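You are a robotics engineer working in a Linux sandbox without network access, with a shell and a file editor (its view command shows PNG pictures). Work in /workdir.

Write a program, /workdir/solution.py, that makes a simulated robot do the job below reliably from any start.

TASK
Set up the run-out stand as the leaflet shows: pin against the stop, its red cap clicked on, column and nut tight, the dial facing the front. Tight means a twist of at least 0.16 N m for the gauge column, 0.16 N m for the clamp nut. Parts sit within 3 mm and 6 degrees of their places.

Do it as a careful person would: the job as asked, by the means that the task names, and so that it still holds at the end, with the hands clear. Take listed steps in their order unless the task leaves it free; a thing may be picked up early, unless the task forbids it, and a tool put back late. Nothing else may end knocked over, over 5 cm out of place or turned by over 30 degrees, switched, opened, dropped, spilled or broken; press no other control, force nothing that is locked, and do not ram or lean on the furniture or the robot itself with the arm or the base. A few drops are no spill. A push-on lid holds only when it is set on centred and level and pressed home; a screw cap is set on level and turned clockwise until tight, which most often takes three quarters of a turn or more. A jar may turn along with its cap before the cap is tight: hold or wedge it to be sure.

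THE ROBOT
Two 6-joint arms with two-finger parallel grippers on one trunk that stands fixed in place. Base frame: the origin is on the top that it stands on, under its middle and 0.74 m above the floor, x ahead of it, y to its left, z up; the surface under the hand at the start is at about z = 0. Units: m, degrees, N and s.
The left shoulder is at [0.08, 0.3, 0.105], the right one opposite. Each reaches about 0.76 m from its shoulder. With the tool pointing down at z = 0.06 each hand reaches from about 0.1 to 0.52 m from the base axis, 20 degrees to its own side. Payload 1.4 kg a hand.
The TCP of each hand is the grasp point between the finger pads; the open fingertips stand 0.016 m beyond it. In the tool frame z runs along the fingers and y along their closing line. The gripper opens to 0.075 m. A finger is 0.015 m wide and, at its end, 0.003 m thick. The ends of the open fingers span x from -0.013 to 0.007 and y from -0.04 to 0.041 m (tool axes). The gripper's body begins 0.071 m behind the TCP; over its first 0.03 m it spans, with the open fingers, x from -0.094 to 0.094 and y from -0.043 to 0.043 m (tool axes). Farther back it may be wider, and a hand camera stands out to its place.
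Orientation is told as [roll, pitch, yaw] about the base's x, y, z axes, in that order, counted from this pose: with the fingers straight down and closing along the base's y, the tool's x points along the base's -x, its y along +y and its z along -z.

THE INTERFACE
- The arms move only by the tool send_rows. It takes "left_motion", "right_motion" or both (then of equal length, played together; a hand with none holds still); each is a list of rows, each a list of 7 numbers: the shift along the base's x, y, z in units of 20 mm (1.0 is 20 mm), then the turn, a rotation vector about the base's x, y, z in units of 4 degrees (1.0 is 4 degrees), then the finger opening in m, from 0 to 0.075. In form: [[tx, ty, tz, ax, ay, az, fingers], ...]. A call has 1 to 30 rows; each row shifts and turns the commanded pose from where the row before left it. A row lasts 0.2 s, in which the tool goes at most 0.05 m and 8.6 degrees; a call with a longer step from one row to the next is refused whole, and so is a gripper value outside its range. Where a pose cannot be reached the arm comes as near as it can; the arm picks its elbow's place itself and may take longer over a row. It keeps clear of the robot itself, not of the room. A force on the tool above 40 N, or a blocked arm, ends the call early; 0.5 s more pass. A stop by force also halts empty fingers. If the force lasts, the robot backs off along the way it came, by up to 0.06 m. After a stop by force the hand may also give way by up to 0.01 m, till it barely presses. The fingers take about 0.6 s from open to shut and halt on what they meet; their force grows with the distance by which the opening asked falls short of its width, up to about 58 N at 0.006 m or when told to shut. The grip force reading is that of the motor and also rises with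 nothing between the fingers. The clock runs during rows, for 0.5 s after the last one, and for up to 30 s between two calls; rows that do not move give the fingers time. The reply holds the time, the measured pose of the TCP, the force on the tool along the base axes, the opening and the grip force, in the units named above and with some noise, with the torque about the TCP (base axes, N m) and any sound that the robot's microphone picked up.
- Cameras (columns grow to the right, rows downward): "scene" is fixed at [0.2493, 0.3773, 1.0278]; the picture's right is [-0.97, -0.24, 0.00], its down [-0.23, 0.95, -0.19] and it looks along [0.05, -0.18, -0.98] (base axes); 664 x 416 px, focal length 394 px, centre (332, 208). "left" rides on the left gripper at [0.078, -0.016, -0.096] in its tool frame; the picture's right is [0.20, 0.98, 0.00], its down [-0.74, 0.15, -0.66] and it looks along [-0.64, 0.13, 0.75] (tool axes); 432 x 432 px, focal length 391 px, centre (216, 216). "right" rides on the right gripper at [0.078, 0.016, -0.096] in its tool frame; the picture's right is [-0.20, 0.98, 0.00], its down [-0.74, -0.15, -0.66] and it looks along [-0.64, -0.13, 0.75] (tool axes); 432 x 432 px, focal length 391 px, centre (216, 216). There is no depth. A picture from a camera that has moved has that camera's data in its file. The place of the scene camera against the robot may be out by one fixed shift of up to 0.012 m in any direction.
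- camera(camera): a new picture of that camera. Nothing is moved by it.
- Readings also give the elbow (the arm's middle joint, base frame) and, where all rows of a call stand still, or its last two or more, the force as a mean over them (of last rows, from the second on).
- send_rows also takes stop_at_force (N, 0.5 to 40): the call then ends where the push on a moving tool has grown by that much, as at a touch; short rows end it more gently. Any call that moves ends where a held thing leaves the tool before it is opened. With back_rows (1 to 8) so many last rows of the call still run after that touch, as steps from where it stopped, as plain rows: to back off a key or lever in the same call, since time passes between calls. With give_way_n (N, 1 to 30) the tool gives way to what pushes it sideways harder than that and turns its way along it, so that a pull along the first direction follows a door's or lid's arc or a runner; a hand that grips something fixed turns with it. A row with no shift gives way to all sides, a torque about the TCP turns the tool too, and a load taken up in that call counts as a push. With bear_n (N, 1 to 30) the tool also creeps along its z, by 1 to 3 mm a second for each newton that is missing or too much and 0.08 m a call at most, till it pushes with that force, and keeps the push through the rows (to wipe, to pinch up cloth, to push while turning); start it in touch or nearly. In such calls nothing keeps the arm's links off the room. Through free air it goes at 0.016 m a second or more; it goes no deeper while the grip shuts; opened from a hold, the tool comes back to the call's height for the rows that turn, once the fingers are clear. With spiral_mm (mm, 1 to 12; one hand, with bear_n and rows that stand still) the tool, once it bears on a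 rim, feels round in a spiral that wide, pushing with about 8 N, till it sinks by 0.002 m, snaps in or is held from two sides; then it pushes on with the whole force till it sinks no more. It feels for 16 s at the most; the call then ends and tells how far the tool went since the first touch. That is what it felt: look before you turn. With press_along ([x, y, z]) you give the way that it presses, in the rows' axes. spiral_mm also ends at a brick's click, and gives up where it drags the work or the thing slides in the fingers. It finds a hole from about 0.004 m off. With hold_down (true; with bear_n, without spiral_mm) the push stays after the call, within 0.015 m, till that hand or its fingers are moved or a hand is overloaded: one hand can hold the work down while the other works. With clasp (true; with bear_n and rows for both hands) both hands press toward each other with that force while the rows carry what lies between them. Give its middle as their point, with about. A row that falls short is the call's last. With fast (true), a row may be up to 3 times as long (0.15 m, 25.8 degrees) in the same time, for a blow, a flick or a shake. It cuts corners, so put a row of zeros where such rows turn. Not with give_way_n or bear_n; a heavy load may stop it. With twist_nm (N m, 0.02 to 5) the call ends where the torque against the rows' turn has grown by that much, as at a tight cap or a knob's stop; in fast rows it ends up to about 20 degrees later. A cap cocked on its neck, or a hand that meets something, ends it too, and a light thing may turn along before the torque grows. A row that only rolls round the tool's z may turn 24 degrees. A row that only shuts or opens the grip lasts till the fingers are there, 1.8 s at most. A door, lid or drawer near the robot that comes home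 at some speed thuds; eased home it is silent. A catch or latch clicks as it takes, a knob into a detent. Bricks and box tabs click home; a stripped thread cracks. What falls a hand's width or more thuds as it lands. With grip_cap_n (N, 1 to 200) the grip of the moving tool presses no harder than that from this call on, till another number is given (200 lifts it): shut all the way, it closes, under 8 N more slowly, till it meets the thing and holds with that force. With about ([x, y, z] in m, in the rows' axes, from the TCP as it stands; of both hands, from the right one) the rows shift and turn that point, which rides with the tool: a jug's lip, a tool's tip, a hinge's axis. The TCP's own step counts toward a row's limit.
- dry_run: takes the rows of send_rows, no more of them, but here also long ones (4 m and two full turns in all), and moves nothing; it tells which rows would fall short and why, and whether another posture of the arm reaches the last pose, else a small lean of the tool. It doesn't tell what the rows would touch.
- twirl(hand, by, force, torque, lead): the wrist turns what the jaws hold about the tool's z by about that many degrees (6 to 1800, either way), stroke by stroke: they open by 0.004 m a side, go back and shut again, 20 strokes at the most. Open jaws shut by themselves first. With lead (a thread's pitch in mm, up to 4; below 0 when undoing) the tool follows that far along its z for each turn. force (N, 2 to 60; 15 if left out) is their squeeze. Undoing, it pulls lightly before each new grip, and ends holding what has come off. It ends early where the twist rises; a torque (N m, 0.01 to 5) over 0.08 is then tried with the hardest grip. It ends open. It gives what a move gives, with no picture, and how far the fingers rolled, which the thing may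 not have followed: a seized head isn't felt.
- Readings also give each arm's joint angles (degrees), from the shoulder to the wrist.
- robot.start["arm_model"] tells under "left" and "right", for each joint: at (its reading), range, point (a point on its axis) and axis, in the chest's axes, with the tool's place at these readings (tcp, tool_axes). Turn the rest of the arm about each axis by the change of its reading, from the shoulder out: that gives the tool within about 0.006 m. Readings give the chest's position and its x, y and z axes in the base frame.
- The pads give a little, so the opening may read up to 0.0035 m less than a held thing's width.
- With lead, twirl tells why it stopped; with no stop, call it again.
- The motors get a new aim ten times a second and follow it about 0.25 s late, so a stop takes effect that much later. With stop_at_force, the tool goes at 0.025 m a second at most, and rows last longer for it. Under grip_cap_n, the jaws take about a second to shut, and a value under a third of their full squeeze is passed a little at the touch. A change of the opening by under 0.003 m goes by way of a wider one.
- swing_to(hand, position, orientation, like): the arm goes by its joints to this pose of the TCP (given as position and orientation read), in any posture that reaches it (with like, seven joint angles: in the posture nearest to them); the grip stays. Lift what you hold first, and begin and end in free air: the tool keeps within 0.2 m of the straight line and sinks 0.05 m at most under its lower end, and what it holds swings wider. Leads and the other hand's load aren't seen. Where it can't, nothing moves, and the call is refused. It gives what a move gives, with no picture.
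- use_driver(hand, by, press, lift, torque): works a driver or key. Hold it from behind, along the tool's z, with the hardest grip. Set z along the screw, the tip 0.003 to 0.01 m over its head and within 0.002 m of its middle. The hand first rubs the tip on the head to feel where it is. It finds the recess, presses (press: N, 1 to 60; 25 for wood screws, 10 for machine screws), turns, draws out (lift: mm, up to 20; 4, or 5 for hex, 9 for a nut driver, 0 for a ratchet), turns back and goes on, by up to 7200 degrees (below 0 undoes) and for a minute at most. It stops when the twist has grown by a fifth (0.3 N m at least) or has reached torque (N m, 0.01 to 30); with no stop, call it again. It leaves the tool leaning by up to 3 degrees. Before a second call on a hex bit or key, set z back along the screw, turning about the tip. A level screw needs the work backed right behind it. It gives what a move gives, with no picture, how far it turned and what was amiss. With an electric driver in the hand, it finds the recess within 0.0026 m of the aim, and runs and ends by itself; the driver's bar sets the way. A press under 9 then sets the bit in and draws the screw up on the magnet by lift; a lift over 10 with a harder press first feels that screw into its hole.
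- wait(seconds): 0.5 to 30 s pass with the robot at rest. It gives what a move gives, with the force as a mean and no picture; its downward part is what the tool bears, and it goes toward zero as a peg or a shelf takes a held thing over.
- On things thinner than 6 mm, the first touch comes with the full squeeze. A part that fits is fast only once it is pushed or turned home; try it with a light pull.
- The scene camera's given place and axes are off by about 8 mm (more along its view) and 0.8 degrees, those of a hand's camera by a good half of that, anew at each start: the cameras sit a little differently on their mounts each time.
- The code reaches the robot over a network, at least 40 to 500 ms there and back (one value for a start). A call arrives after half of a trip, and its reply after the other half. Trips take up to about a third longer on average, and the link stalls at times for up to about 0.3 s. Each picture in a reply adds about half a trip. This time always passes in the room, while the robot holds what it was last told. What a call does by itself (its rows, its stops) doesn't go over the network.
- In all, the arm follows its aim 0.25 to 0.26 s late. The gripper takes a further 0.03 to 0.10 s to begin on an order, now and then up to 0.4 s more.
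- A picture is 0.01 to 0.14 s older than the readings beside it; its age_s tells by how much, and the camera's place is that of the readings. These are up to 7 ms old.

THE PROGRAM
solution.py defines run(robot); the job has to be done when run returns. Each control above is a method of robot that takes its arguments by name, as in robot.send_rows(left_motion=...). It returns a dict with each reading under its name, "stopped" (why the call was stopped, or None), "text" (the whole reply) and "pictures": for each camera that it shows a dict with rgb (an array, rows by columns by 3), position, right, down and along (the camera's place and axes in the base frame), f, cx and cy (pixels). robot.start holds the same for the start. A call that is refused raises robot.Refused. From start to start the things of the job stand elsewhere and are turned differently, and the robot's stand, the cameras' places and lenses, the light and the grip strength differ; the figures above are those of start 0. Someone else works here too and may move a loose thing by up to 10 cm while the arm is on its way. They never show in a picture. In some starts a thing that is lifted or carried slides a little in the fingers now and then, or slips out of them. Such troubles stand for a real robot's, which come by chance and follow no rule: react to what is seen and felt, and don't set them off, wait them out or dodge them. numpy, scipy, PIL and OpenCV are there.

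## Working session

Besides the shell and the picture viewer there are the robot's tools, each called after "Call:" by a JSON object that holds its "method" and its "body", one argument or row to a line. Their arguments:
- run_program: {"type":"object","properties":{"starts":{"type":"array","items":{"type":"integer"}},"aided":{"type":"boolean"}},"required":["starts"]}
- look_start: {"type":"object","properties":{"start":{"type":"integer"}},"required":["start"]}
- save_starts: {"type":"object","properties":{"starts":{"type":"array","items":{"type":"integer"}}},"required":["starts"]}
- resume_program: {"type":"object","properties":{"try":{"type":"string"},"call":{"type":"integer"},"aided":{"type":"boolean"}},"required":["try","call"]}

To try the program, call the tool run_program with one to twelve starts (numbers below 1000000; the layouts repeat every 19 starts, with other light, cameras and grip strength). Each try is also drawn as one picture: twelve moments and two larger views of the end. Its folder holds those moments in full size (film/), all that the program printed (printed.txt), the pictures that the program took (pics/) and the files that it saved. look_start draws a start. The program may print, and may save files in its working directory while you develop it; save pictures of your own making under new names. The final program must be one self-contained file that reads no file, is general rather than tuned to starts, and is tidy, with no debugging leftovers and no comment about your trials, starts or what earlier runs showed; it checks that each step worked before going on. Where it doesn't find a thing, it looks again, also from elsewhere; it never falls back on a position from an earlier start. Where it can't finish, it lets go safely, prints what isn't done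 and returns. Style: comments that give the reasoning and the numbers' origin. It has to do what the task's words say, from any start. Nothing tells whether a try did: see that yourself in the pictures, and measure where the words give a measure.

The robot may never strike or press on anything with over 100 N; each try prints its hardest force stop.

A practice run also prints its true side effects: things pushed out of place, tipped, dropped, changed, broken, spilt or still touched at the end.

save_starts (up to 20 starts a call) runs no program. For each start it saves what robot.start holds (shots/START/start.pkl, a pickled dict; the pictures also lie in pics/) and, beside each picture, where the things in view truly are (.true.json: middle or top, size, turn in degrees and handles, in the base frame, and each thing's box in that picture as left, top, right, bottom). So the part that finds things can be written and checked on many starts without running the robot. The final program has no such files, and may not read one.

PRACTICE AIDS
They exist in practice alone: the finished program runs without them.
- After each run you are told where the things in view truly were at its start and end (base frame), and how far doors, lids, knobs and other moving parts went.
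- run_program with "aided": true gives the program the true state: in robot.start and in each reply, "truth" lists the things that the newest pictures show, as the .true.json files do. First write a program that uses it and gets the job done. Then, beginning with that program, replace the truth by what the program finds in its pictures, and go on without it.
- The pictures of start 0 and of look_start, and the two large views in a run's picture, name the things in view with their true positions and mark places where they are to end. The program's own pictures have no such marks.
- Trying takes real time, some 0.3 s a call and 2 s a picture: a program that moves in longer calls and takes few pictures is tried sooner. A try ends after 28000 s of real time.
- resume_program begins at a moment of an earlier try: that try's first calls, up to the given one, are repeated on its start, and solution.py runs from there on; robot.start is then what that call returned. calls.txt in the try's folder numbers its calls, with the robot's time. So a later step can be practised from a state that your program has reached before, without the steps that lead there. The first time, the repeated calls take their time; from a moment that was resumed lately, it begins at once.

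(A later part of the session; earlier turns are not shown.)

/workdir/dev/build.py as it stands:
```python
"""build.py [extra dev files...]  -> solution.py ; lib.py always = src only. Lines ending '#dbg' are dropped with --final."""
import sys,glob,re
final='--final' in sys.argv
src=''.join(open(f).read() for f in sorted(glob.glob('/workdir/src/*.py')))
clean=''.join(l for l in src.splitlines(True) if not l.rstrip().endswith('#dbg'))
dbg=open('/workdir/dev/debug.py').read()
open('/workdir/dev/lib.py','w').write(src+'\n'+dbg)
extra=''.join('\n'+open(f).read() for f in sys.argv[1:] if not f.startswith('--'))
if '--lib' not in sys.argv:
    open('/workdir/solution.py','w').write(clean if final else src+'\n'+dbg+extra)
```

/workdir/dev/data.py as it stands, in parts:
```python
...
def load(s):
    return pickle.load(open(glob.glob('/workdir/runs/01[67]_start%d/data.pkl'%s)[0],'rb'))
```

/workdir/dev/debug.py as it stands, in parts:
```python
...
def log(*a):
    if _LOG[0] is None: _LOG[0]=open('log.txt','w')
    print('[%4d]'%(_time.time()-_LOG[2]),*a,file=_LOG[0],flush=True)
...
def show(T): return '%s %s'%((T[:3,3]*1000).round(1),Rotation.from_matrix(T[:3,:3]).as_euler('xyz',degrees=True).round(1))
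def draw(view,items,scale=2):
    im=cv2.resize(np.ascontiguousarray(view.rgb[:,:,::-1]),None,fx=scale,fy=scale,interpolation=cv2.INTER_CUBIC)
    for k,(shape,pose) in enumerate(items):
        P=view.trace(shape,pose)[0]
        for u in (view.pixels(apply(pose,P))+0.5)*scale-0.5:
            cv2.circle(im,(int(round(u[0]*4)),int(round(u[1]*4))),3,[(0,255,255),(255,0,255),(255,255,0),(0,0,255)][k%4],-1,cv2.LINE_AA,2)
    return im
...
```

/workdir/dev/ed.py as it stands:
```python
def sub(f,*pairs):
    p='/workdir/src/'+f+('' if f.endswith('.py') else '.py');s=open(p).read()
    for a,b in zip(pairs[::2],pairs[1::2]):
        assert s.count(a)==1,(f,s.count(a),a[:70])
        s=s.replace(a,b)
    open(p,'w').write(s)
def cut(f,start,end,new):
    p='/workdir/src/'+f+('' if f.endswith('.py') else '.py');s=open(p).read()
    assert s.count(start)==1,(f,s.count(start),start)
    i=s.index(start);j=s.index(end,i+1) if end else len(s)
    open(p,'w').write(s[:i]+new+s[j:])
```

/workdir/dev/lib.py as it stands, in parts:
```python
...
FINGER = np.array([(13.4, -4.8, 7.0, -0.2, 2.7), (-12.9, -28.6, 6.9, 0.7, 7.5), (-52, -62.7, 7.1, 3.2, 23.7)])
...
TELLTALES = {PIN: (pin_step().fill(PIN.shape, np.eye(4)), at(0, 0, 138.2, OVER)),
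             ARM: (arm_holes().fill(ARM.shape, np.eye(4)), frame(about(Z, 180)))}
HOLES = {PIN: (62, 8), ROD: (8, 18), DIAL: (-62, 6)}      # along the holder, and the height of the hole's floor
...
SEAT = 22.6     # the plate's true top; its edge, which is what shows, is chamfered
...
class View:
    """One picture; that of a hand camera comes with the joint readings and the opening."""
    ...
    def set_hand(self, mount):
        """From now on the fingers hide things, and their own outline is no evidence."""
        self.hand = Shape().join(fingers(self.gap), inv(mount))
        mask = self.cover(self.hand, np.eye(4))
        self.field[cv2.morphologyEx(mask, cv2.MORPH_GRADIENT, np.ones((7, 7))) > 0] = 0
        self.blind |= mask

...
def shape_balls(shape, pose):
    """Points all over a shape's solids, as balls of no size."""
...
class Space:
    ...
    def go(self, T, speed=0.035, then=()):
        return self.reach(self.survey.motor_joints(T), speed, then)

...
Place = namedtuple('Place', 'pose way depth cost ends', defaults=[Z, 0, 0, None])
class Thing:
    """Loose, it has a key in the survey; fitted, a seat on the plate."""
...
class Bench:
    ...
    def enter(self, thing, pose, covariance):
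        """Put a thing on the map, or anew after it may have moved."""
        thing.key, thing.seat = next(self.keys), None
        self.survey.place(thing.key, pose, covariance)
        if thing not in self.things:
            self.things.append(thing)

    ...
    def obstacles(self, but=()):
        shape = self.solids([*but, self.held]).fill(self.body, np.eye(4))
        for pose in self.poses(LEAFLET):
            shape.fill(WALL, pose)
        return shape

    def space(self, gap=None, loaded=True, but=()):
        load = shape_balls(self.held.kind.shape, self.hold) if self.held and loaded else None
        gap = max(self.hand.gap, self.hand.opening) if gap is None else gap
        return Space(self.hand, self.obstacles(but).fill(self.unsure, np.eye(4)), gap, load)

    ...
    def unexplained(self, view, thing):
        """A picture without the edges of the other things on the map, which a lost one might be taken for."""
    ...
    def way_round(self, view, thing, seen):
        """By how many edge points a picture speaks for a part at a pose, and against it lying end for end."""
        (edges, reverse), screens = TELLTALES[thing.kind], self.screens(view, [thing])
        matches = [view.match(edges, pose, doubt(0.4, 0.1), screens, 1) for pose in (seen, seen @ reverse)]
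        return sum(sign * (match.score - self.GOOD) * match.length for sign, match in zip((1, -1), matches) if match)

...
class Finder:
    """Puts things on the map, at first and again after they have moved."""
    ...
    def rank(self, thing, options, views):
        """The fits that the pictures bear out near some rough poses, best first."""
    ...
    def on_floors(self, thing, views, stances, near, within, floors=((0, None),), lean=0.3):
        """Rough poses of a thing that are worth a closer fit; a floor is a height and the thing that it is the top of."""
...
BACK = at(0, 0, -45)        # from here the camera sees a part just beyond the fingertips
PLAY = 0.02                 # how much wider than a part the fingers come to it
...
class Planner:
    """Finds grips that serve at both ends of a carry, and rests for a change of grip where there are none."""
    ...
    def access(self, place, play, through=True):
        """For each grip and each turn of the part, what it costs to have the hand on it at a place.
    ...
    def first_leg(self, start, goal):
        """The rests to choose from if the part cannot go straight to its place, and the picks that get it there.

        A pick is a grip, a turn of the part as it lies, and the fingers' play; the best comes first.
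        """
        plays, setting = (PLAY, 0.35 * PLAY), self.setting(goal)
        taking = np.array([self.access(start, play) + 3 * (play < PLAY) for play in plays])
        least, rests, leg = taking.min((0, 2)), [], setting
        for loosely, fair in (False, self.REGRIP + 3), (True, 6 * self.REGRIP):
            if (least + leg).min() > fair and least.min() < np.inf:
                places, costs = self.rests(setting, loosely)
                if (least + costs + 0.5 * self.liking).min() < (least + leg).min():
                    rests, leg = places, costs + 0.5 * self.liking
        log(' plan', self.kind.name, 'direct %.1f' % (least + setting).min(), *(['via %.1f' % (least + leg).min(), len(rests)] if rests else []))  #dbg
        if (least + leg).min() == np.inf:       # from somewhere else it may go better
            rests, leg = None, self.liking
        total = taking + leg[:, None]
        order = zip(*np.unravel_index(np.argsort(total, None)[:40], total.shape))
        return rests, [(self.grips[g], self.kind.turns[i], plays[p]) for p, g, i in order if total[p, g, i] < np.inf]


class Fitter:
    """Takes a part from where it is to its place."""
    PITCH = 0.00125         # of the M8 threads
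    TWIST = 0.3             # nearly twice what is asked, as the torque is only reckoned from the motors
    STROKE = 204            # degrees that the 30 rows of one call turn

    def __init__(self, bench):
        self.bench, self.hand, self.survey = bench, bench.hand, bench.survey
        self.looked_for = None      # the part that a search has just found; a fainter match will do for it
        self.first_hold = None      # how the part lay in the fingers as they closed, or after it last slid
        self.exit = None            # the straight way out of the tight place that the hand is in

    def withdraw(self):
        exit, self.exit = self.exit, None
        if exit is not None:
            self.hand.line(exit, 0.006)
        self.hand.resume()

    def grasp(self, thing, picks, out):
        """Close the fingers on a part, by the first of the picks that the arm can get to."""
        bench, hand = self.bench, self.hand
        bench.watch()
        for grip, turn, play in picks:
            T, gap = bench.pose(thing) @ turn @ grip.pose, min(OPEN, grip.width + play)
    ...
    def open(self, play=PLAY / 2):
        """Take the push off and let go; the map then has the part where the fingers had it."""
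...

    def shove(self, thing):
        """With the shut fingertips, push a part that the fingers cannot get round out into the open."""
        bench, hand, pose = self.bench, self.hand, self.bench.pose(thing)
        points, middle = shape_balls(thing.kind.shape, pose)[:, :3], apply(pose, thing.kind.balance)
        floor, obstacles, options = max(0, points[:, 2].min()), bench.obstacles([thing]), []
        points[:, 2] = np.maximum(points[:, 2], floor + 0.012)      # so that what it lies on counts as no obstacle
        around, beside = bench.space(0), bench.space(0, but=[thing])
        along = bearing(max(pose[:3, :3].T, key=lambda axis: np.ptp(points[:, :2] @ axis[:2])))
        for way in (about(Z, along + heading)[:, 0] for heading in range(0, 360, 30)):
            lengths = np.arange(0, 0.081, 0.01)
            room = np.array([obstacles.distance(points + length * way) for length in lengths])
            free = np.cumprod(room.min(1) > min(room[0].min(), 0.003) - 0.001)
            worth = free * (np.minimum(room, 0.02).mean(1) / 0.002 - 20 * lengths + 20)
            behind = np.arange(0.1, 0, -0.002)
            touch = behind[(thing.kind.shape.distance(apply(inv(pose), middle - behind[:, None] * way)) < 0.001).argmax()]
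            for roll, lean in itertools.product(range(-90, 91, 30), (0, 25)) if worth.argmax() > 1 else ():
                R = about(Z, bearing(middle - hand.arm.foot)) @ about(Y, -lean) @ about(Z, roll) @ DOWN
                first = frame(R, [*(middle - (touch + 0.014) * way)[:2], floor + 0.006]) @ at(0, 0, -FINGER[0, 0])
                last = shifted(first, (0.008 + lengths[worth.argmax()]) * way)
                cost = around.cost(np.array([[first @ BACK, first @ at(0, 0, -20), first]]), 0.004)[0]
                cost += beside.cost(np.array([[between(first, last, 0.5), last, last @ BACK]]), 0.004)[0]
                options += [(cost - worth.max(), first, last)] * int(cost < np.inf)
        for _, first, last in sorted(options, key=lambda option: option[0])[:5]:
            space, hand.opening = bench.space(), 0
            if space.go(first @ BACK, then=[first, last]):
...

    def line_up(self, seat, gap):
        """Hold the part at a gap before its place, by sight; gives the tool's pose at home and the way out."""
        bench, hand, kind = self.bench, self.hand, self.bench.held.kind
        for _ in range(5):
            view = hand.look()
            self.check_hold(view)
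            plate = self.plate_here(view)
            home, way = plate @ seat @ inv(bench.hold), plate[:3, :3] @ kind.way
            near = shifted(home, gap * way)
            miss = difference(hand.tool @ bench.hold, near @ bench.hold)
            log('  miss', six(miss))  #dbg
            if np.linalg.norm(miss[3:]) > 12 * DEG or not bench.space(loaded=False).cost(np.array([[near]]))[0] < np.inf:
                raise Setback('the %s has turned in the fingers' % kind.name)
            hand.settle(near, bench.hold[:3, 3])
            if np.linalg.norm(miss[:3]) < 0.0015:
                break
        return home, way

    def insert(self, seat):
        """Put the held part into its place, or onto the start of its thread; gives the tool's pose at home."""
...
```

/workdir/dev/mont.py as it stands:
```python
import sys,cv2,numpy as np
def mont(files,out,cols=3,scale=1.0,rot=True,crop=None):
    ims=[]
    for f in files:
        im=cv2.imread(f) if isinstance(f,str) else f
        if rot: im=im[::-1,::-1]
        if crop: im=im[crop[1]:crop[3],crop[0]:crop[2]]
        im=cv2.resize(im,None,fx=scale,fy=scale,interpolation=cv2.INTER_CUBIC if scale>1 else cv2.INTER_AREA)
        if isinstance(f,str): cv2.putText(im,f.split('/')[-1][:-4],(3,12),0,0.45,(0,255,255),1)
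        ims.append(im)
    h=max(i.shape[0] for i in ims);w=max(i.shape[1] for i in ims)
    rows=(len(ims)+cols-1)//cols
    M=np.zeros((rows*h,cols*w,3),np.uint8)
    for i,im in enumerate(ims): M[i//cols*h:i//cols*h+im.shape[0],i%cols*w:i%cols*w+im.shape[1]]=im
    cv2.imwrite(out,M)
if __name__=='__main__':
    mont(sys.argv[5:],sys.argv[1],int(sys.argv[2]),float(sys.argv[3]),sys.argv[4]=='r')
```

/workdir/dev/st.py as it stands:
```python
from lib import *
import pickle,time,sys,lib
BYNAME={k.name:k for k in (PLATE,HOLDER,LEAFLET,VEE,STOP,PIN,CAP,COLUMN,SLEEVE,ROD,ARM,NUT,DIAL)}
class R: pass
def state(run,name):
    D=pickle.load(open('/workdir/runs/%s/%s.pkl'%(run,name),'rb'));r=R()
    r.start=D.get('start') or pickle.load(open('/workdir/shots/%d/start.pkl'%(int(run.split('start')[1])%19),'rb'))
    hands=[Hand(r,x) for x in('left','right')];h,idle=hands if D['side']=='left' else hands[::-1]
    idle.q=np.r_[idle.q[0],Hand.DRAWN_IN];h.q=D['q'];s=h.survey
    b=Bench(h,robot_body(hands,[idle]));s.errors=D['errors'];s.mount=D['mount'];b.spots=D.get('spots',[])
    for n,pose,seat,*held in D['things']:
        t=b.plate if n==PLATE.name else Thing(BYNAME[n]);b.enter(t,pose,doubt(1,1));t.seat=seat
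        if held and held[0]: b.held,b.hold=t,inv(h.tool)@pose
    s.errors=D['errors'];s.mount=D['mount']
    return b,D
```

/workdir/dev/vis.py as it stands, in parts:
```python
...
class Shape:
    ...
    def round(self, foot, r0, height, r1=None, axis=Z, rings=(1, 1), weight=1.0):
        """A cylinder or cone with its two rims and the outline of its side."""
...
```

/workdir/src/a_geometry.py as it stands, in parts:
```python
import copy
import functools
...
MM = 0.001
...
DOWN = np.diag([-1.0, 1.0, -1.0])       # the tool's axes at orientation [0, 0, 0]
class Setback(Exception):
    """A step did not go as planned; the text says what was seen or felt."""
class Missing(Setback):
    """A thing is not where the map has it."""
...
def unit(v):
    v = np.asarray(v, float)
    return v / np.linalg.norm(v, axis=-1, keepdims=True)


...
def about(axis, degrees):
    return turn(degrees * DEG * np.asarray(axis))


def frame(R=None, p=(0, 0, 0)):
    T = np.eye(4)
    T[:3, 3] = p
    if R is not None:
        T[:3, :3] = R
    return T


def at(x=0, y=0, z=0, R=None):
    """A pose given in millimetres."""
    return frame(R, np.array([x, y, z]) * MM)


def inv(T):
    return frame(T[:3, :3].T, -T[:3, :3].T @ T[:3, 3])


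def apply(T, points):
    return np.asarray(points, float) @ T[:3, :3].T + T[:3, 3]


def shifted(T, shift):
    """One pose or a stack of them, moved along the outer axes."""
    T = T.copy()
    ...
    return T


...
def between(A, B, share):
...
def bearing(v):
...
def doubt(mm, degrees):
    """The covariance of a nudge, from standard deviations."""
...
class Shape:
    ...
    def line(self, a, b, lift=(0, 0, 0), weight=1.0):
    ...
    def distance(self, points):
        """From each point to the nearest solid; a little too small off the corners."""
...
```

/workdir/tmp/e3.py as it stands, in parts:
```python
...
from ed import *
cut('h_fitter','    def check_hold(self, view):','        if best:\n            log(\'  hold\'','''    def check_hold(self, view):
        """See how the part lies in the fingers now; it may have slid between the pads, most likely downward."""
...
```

```bash
cd /workdir && cat > tmp/e4.py <<'EOF'
import sys; sys.path.insert(0,'/workdir/dev')
from ed import *
cut('h_fitter','    def shove(self, thing):','    def line_up','''    def shove(self, thing):
        """With the shut fingertips, push a part that the fingers cannot get round out into the open."""
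        bench, hand = self.bench, self.hand
        for first, last in Planner(bench, thing, thing.kind.grips).shoves():
            space, hand.opening = bench.space(), 0
            if space.go(first @ BACK, then=[last, first]):
                log('  shove', show(first), (last - first)[:3, 3] / MM)  #dbg
                bench.enter(thing, shifted(bench.pose(thing), 0.7 * (last - first)[:3, 3]), doubt(10, 10))
                self.exit = first @ BACK
                hand.line(first, 0.004, stop_at_force=15)
                with contextlib.suppress(Setback):      # as far as it will go
                    hand.line(last, 0.003, stop_at_force=20)
                self.exit = shifted(hand.tool @ BACK, 0.008 * unit(first[:3, 3] - last[:3, 3]))
                raise Missing(thing)
        raise Setback('the arm cannot get at the ' + thing.kind.name)

''')
sub('h_fitter','''for p, g, i in order if total[p, g, i] < np.inf]
''','''for p, g, i in order if total[p, g, i] < np.inf]

    def shoves(self):
        """The tool's first and last pose in pushes through the part's middle, by how many grips they open up."""
        bench, shape, pose = self.bench, self.kind.shape, self.bench.pose(self.thing)
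        points, middle, back = shape_balls(shape, pose)[:, :3], apply(pose, self.kind.balance), np.arange(0.1, 0, -0.002)
        floor, around, beside, options = max(0, points[:, 2].min()), bench.space(0), self.space(0), []
        points[:, 2] = np.maximum(points[:, 2], floor + 0.012)      # so that what it lies on counts as no obstacle
        along = bearing(max(pose[:3, :3].T, key=lambda axis: np.ptp(points[:, :2] @ axis[:2])))
        for heading, length in itertools.product(range(0, 360, 30), (0.025, 0.05, 0.08)):
            way = about(Z, along + heading)[:, 0]
            room = [beside.obstacles.distance(points + s * way).min() for s in np.linspace(0, length, 6)]
            if min(room) < min(room[0], 0.003) - 0.001:
                continue
            grips = np.exp(-self.access(Place(shifted(pose, length * way)), PLAY).min(1) / 3).sum()
            touch = back[(shape.distance(apply(inv(pose), middle - back[:, None] * way)) < 0.001).argmax()]
            for roll, lean in itertools.product(range(-90, 91, 30), (0, 25)):
                R = about(Z, bearing(middle - bench.hand.arm.foot)) @ about(Y, -lean) @ about(Z, roll) @ DOWN
                first = frame(R, [*(middle - (touch + 0.014) * way)[:2], floor + 0.006]) @ at(0, 0, -FINGER[0, 0])
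                last = shifted(first, (0.011 + length) * way)
                cost = around.cost(np.array([[first @ BACK, first @ at(0, 0, -20), first]]), 0.004)[0]
                cost += beside.cost(np.array([[between(first, last, 0.5), last, last @ BACK]]), 0.004)[0]
                # A push at a slant to a side turns the part as well.
                options.append((cost + 20 * length - 2 * np.log(grips + 0.001) + bool(heading % 90), first, last))
        return [option[1:] for option in sorted(options, key=lambda option: option[0])[:60] if option[0] < np.inf]
''')
EOF
python tmp/e4.py; sed -n 1,18p src/a_geometry.py; sed -i 's/^import copy$/import contextlib\nimport copy/' src/a_geometry.py; python dev/build.py --lib; cd dev; cat > t24.py <<'EOF'
from st import *
run,name,kn=sys.argv[1:4]
b,D=state(run,name);thing=[t for t in b.things if t.kind.name==kn and t.seat is None][0]
t=time.time();S=Planner(b,thing,thing.kind.grips).shoves();print(len(S),time.time()-t)
for f,l in S[:12]: print(show(f),((l-f)[:3,3]*1e3).round())
EOF
python t24.py 022_start11 state_08_0 'gauge arm';python t24.py 022_start7 state_08_0 'gauge arm'
```

```text
import copy
import functools
import itertools
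from collections import namedtuple

import cv2
import numpy as np
from scipy.sparse import coo_matrix
from scipy.sparse.csgraph import dijkstra
from scipy.spatial import ConvexHull
from scipy.spatial.transform import Rotation

MM = 0.001
DEG = np.pi / 180
X, Y, Z = np.eye(3)
DOWN = np.diag([-1.0, 1.0, -1.0])       # the tool's axes at orientation [0, 0, 0]


60 2.718595504760742
[ 41.  139.1  19.4] [180.    0.    3.5] [ 89. -20.   0.]
[ 40.6 144.8  18.2] [155.    0.    3.5] [ 89. -20.   0.]
[ 40.6 144.8  18.2] [155.    0.    3.5] [ 59. -14.   0.]
[ 46.5 159.9  18.2] [155.    0.    3.5] [ 67. -62.   0.]
[ 41.  139.1  19.4] [180.    0.    3.5] [ 59. -14.   0.]
[ 40.6 144.8  18.2] [-158.    12.2  155.8] [ 89. -20.   0.]
[ 40.6 144.8  18.2] [-158.    12.2  155.8] [ 59. -14.   0.]
[ 46.5 159.9  18.2] [155.    0.    3.5] [ 45. -42.   0.]
[ 46.5 159.9  18.2] [-166.9   21.5  126. ] [ 67. -62.   0.]
[ 40.6 144.8  18.2] [155.    0.    3.5] [35. -8.  0.]
[ 46.5 159.9  18.2] [-158.    12.2  155.8] [ 67. -62.   0.]
[ 41.  139.1  19.4] [180.    0.  123.5] [ 89. -20.   0.]
54 2.7688181400299072
[ 36.3 150.7  19.4] [180.    0.    1.8] [ 87. -27.   0.]
[ 36.1 156.3  18.1] [155.   -0.    1.8] [ 87. -27.   0.]
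[ 36.3 150.7  19.4] [180.    0.    1.8] [ 58. -18.   0.]
[ 36.1 156.3  18.1] [155.   -0.    1.8] [ 58. -18.   0.]
[ 36.1 156.3  18.1] [-158.    12.2  154.2] [ 87. -27.   0.]
[ 36.1 156.3  18.1] [-158.    12.2  154.2] [ 58. -18.   0.]
[ 36.3 150.7  19.4] [ 180.     0.  -178.2] [ 87. -27.   0.]
[ 36.3 150.7  19.4] [180.    0.  151.8] [ 87. -27.   0.]
[ 36.3 150.7  19.4] [180.    0.  121.8] [ 87. -27.   0.]
[ 43.1 170.9  18.1] [155.   -0.    1.8] [ 61. -67.   0.]
[ 36.3 150.7  19.4] [180.    0.    1.8] [ 34. -11.   0.]
[ 36.1 156.3  18.1] [155.   -0.    1.8] [ 34. -11.   0.]
```

```bash
cd /workdir/dev && cat > t25.py <<'EOF'
from st import *
import glob
lib.snap=lambda *a:0
n=0
for f in sorted(glob.glob('/workdir/runs/02[012]*/lost_*.pkl')):
    run,name=f.split('/')[-2],f.split('/')[-1][:-4]
    D=pickle.load(open(f,'rb'))
    if D['kind'] not in('test pin','gauge arm'): continue
    b,D=state(run,name);L=[];lib.log=lambda *a:L.append(a)
    kind=BYNAME[D['kind']];th=Thing(kind);fi=Finder(b,np.array([.3,0,0]))
    b.survey.view_doubt=lambda q,p:doubt(0.8,0.25)
    views=[]
    for p,q,g in D['views'][:4]: v=View(p,q,g);v.set_hand(b.survey.mount);views.append(v)
    views=[b.unexplained(v,th) for v in views]
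    stances,floors=kind.stances[kind in HOLES:],[(0,None),(MM*SEAT,b.plate)]
    op=fi.on_floors(th,views,stances,D['last'][:3,3],0.17,floors);fits=fi.rank(th,op,views)
    if not fits: print(run,name,'none');continue
    F=fits[0]
    print(run[4:],name,kind.name,'%.2f'%F.belief,show(F.pose),[round(b.way_round(v,th,m.pose),1) for v,m in F.pairs],D['true'],flush=True)
    v,m=F.pairs[0];cv2.imwrite('/workdir/tmp/w%02d.jpg'%n,draw(v,[(TELLTALES[kind][0],m.pose)])[::-1,::-1]);n+=1
EOF
rm -f ../tmp/w??.jpg; python t25.py
```

```text
start0 lost_148 gauge arm 0.76 [156.  100.3   0.1] [  0.2   0.1 151.3] [np.float64(45.8), np.float64(39.6)] [([0.145, 0.096, 0.008], 151.0, 0)]
start10 lost_103 test pin 0.50 [ 192.5 -150.7    5.9] [ -1.5  89.7 -48. ] [np.float64(12.8), np.float64(13.9), np.float64(9.6)] [([0.24, -0.206, 0.006], 44.0, 90)]
start10 lost_170 gauge arm 0.68 [ 442.5 -195.2   37.8] [157.9  89.5  54.5] [np.float64(33.2), np.float64(0.3)] [([0.437, -0.195, 0.038], -85.0, 90)]
start14 lost_186 gauge arm 0.77 [ 353.3 -406.8   -0.1] [   0.1    0.1 -123. ] [np.float64(54.9), np.float64(48.1)] [([0.363, -0.402, 0.008], -122.0, 0)]
start2 lost_097 test pin 0.68 [414.8 222.1   6.1] [179.7  89.9  78. ] [np.float64(0.4), np.float64(6.5)] [([0.403, 0.151, 0.006], 168.0, 90)]
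start6 lost_091 test pin 0.51 [486.6 193.4   6. ] [  -0.1   89.9 -103.4] [np.float64(8.2), np.float64(12.8), np.float64(8.0)] [([0.466, 0.116, 0.006], -14.0, 90)]
start0 lost_108 test pin 0.74 [476.7 272.2   5.9] [ -1.1  89.9 -47.4] [np.float64(23.9), np.float64(15.7), np.float64(19.9)] [([0.519, 0.212, 0.006], -136.0, 90)]
start7 lost_122 gauge arm 0.78 [ 91.  137.   -0.1] [ -0.2   0.1 166.2] [np.float64(54.9), np.float64(54.7)] [([0.087, 0.134, 0.008], 167.0, 0)]
```

```bash
cd /workdir && python dev/mont.py tmp/m.png 4 0.55 8 tmp/w0?.jpg
```

```text
(no output)
```

View /workdir/tmp/m.png

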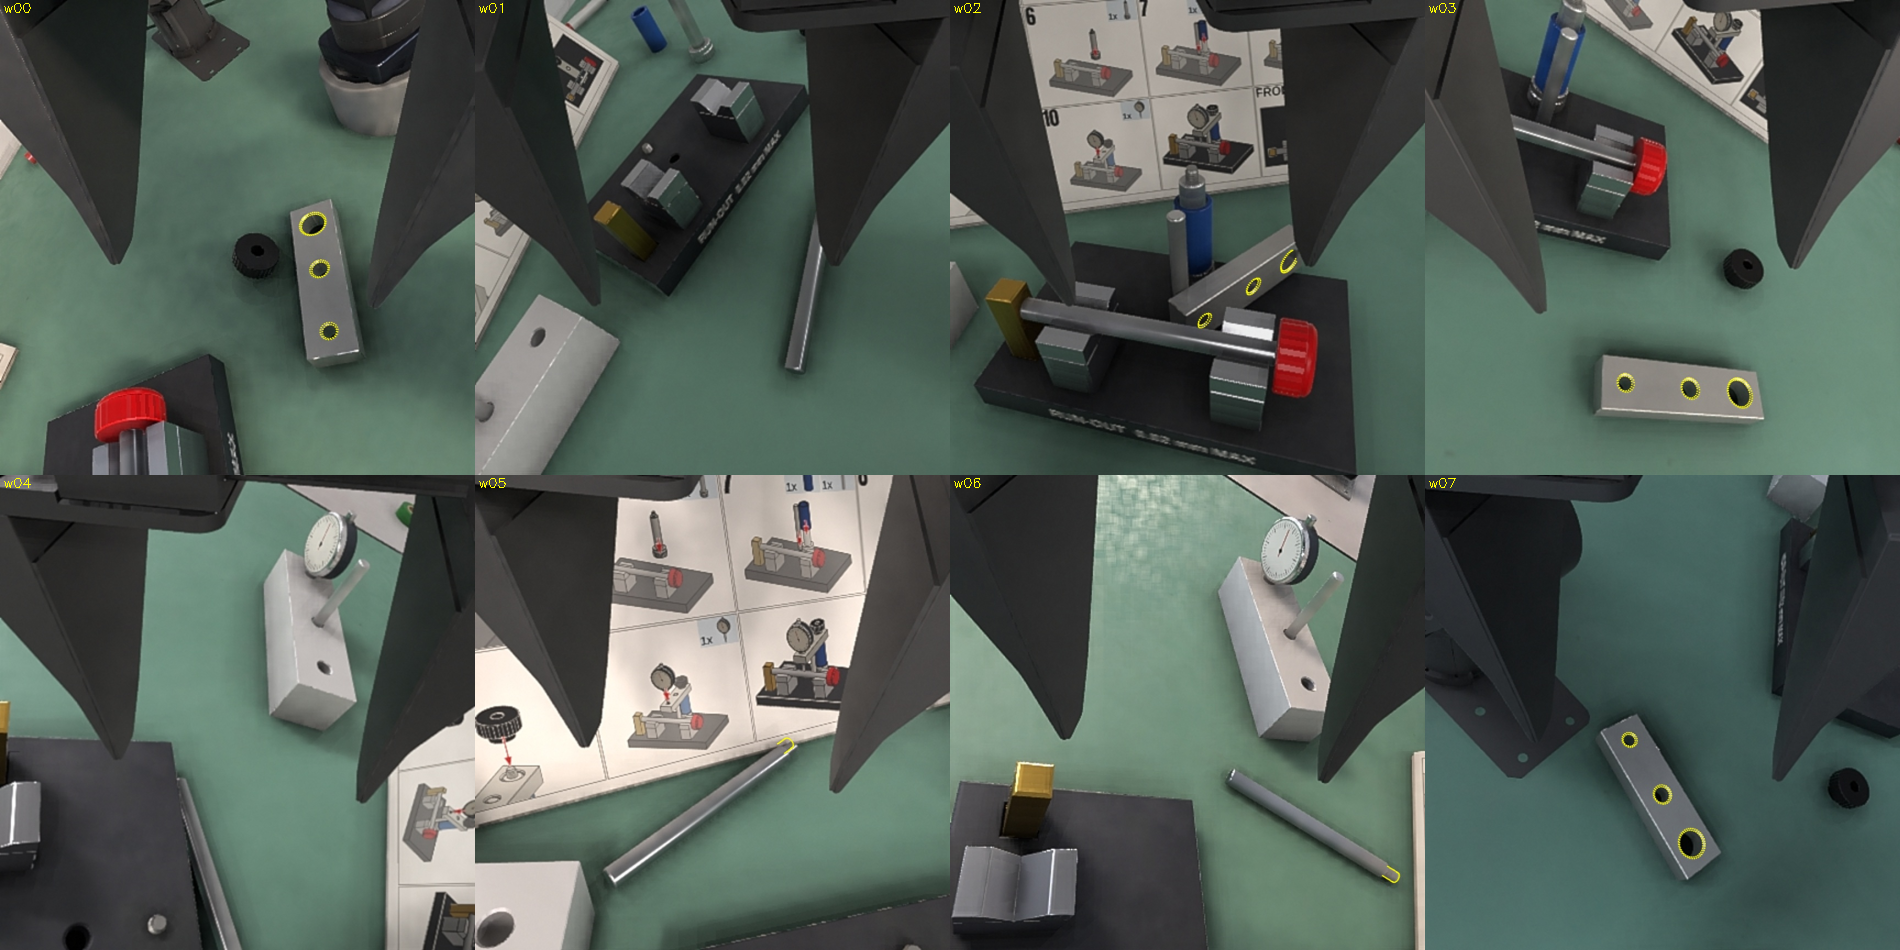

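```bash
cd /workdir && python dev/build.py && python -c "import ast;ast.parse(open('solution.py').read())" && python - <<'EOF'
import subprocess,sys
try:
    import pyflakes; print(subprocess.run([sys.executable,'-m','pyflakes','solution.py'],capture_output=True,text=True).stdout)
except ImportError:
    # crude check for undefined globals
    import ast,builtins
    src=open('/workdir/solution.py').read();ns={};exec(compile(src,'s','exec'),ns)
    import dis,types
    def walk(c):
        for i in dis.get_instructions(c):
            if i.opname=='LOAD_GLOBAL' and i.argval not in ns and not hasattr(builtins,i.argval): print('undefined',i.argval,c.co_name)
        for k in c.co_consts:
            if isinstance(k,types.CodeType): walk(k)
    walk(compile(src,'s','exec'));print('ok')
EOF
```

```text
ok
```

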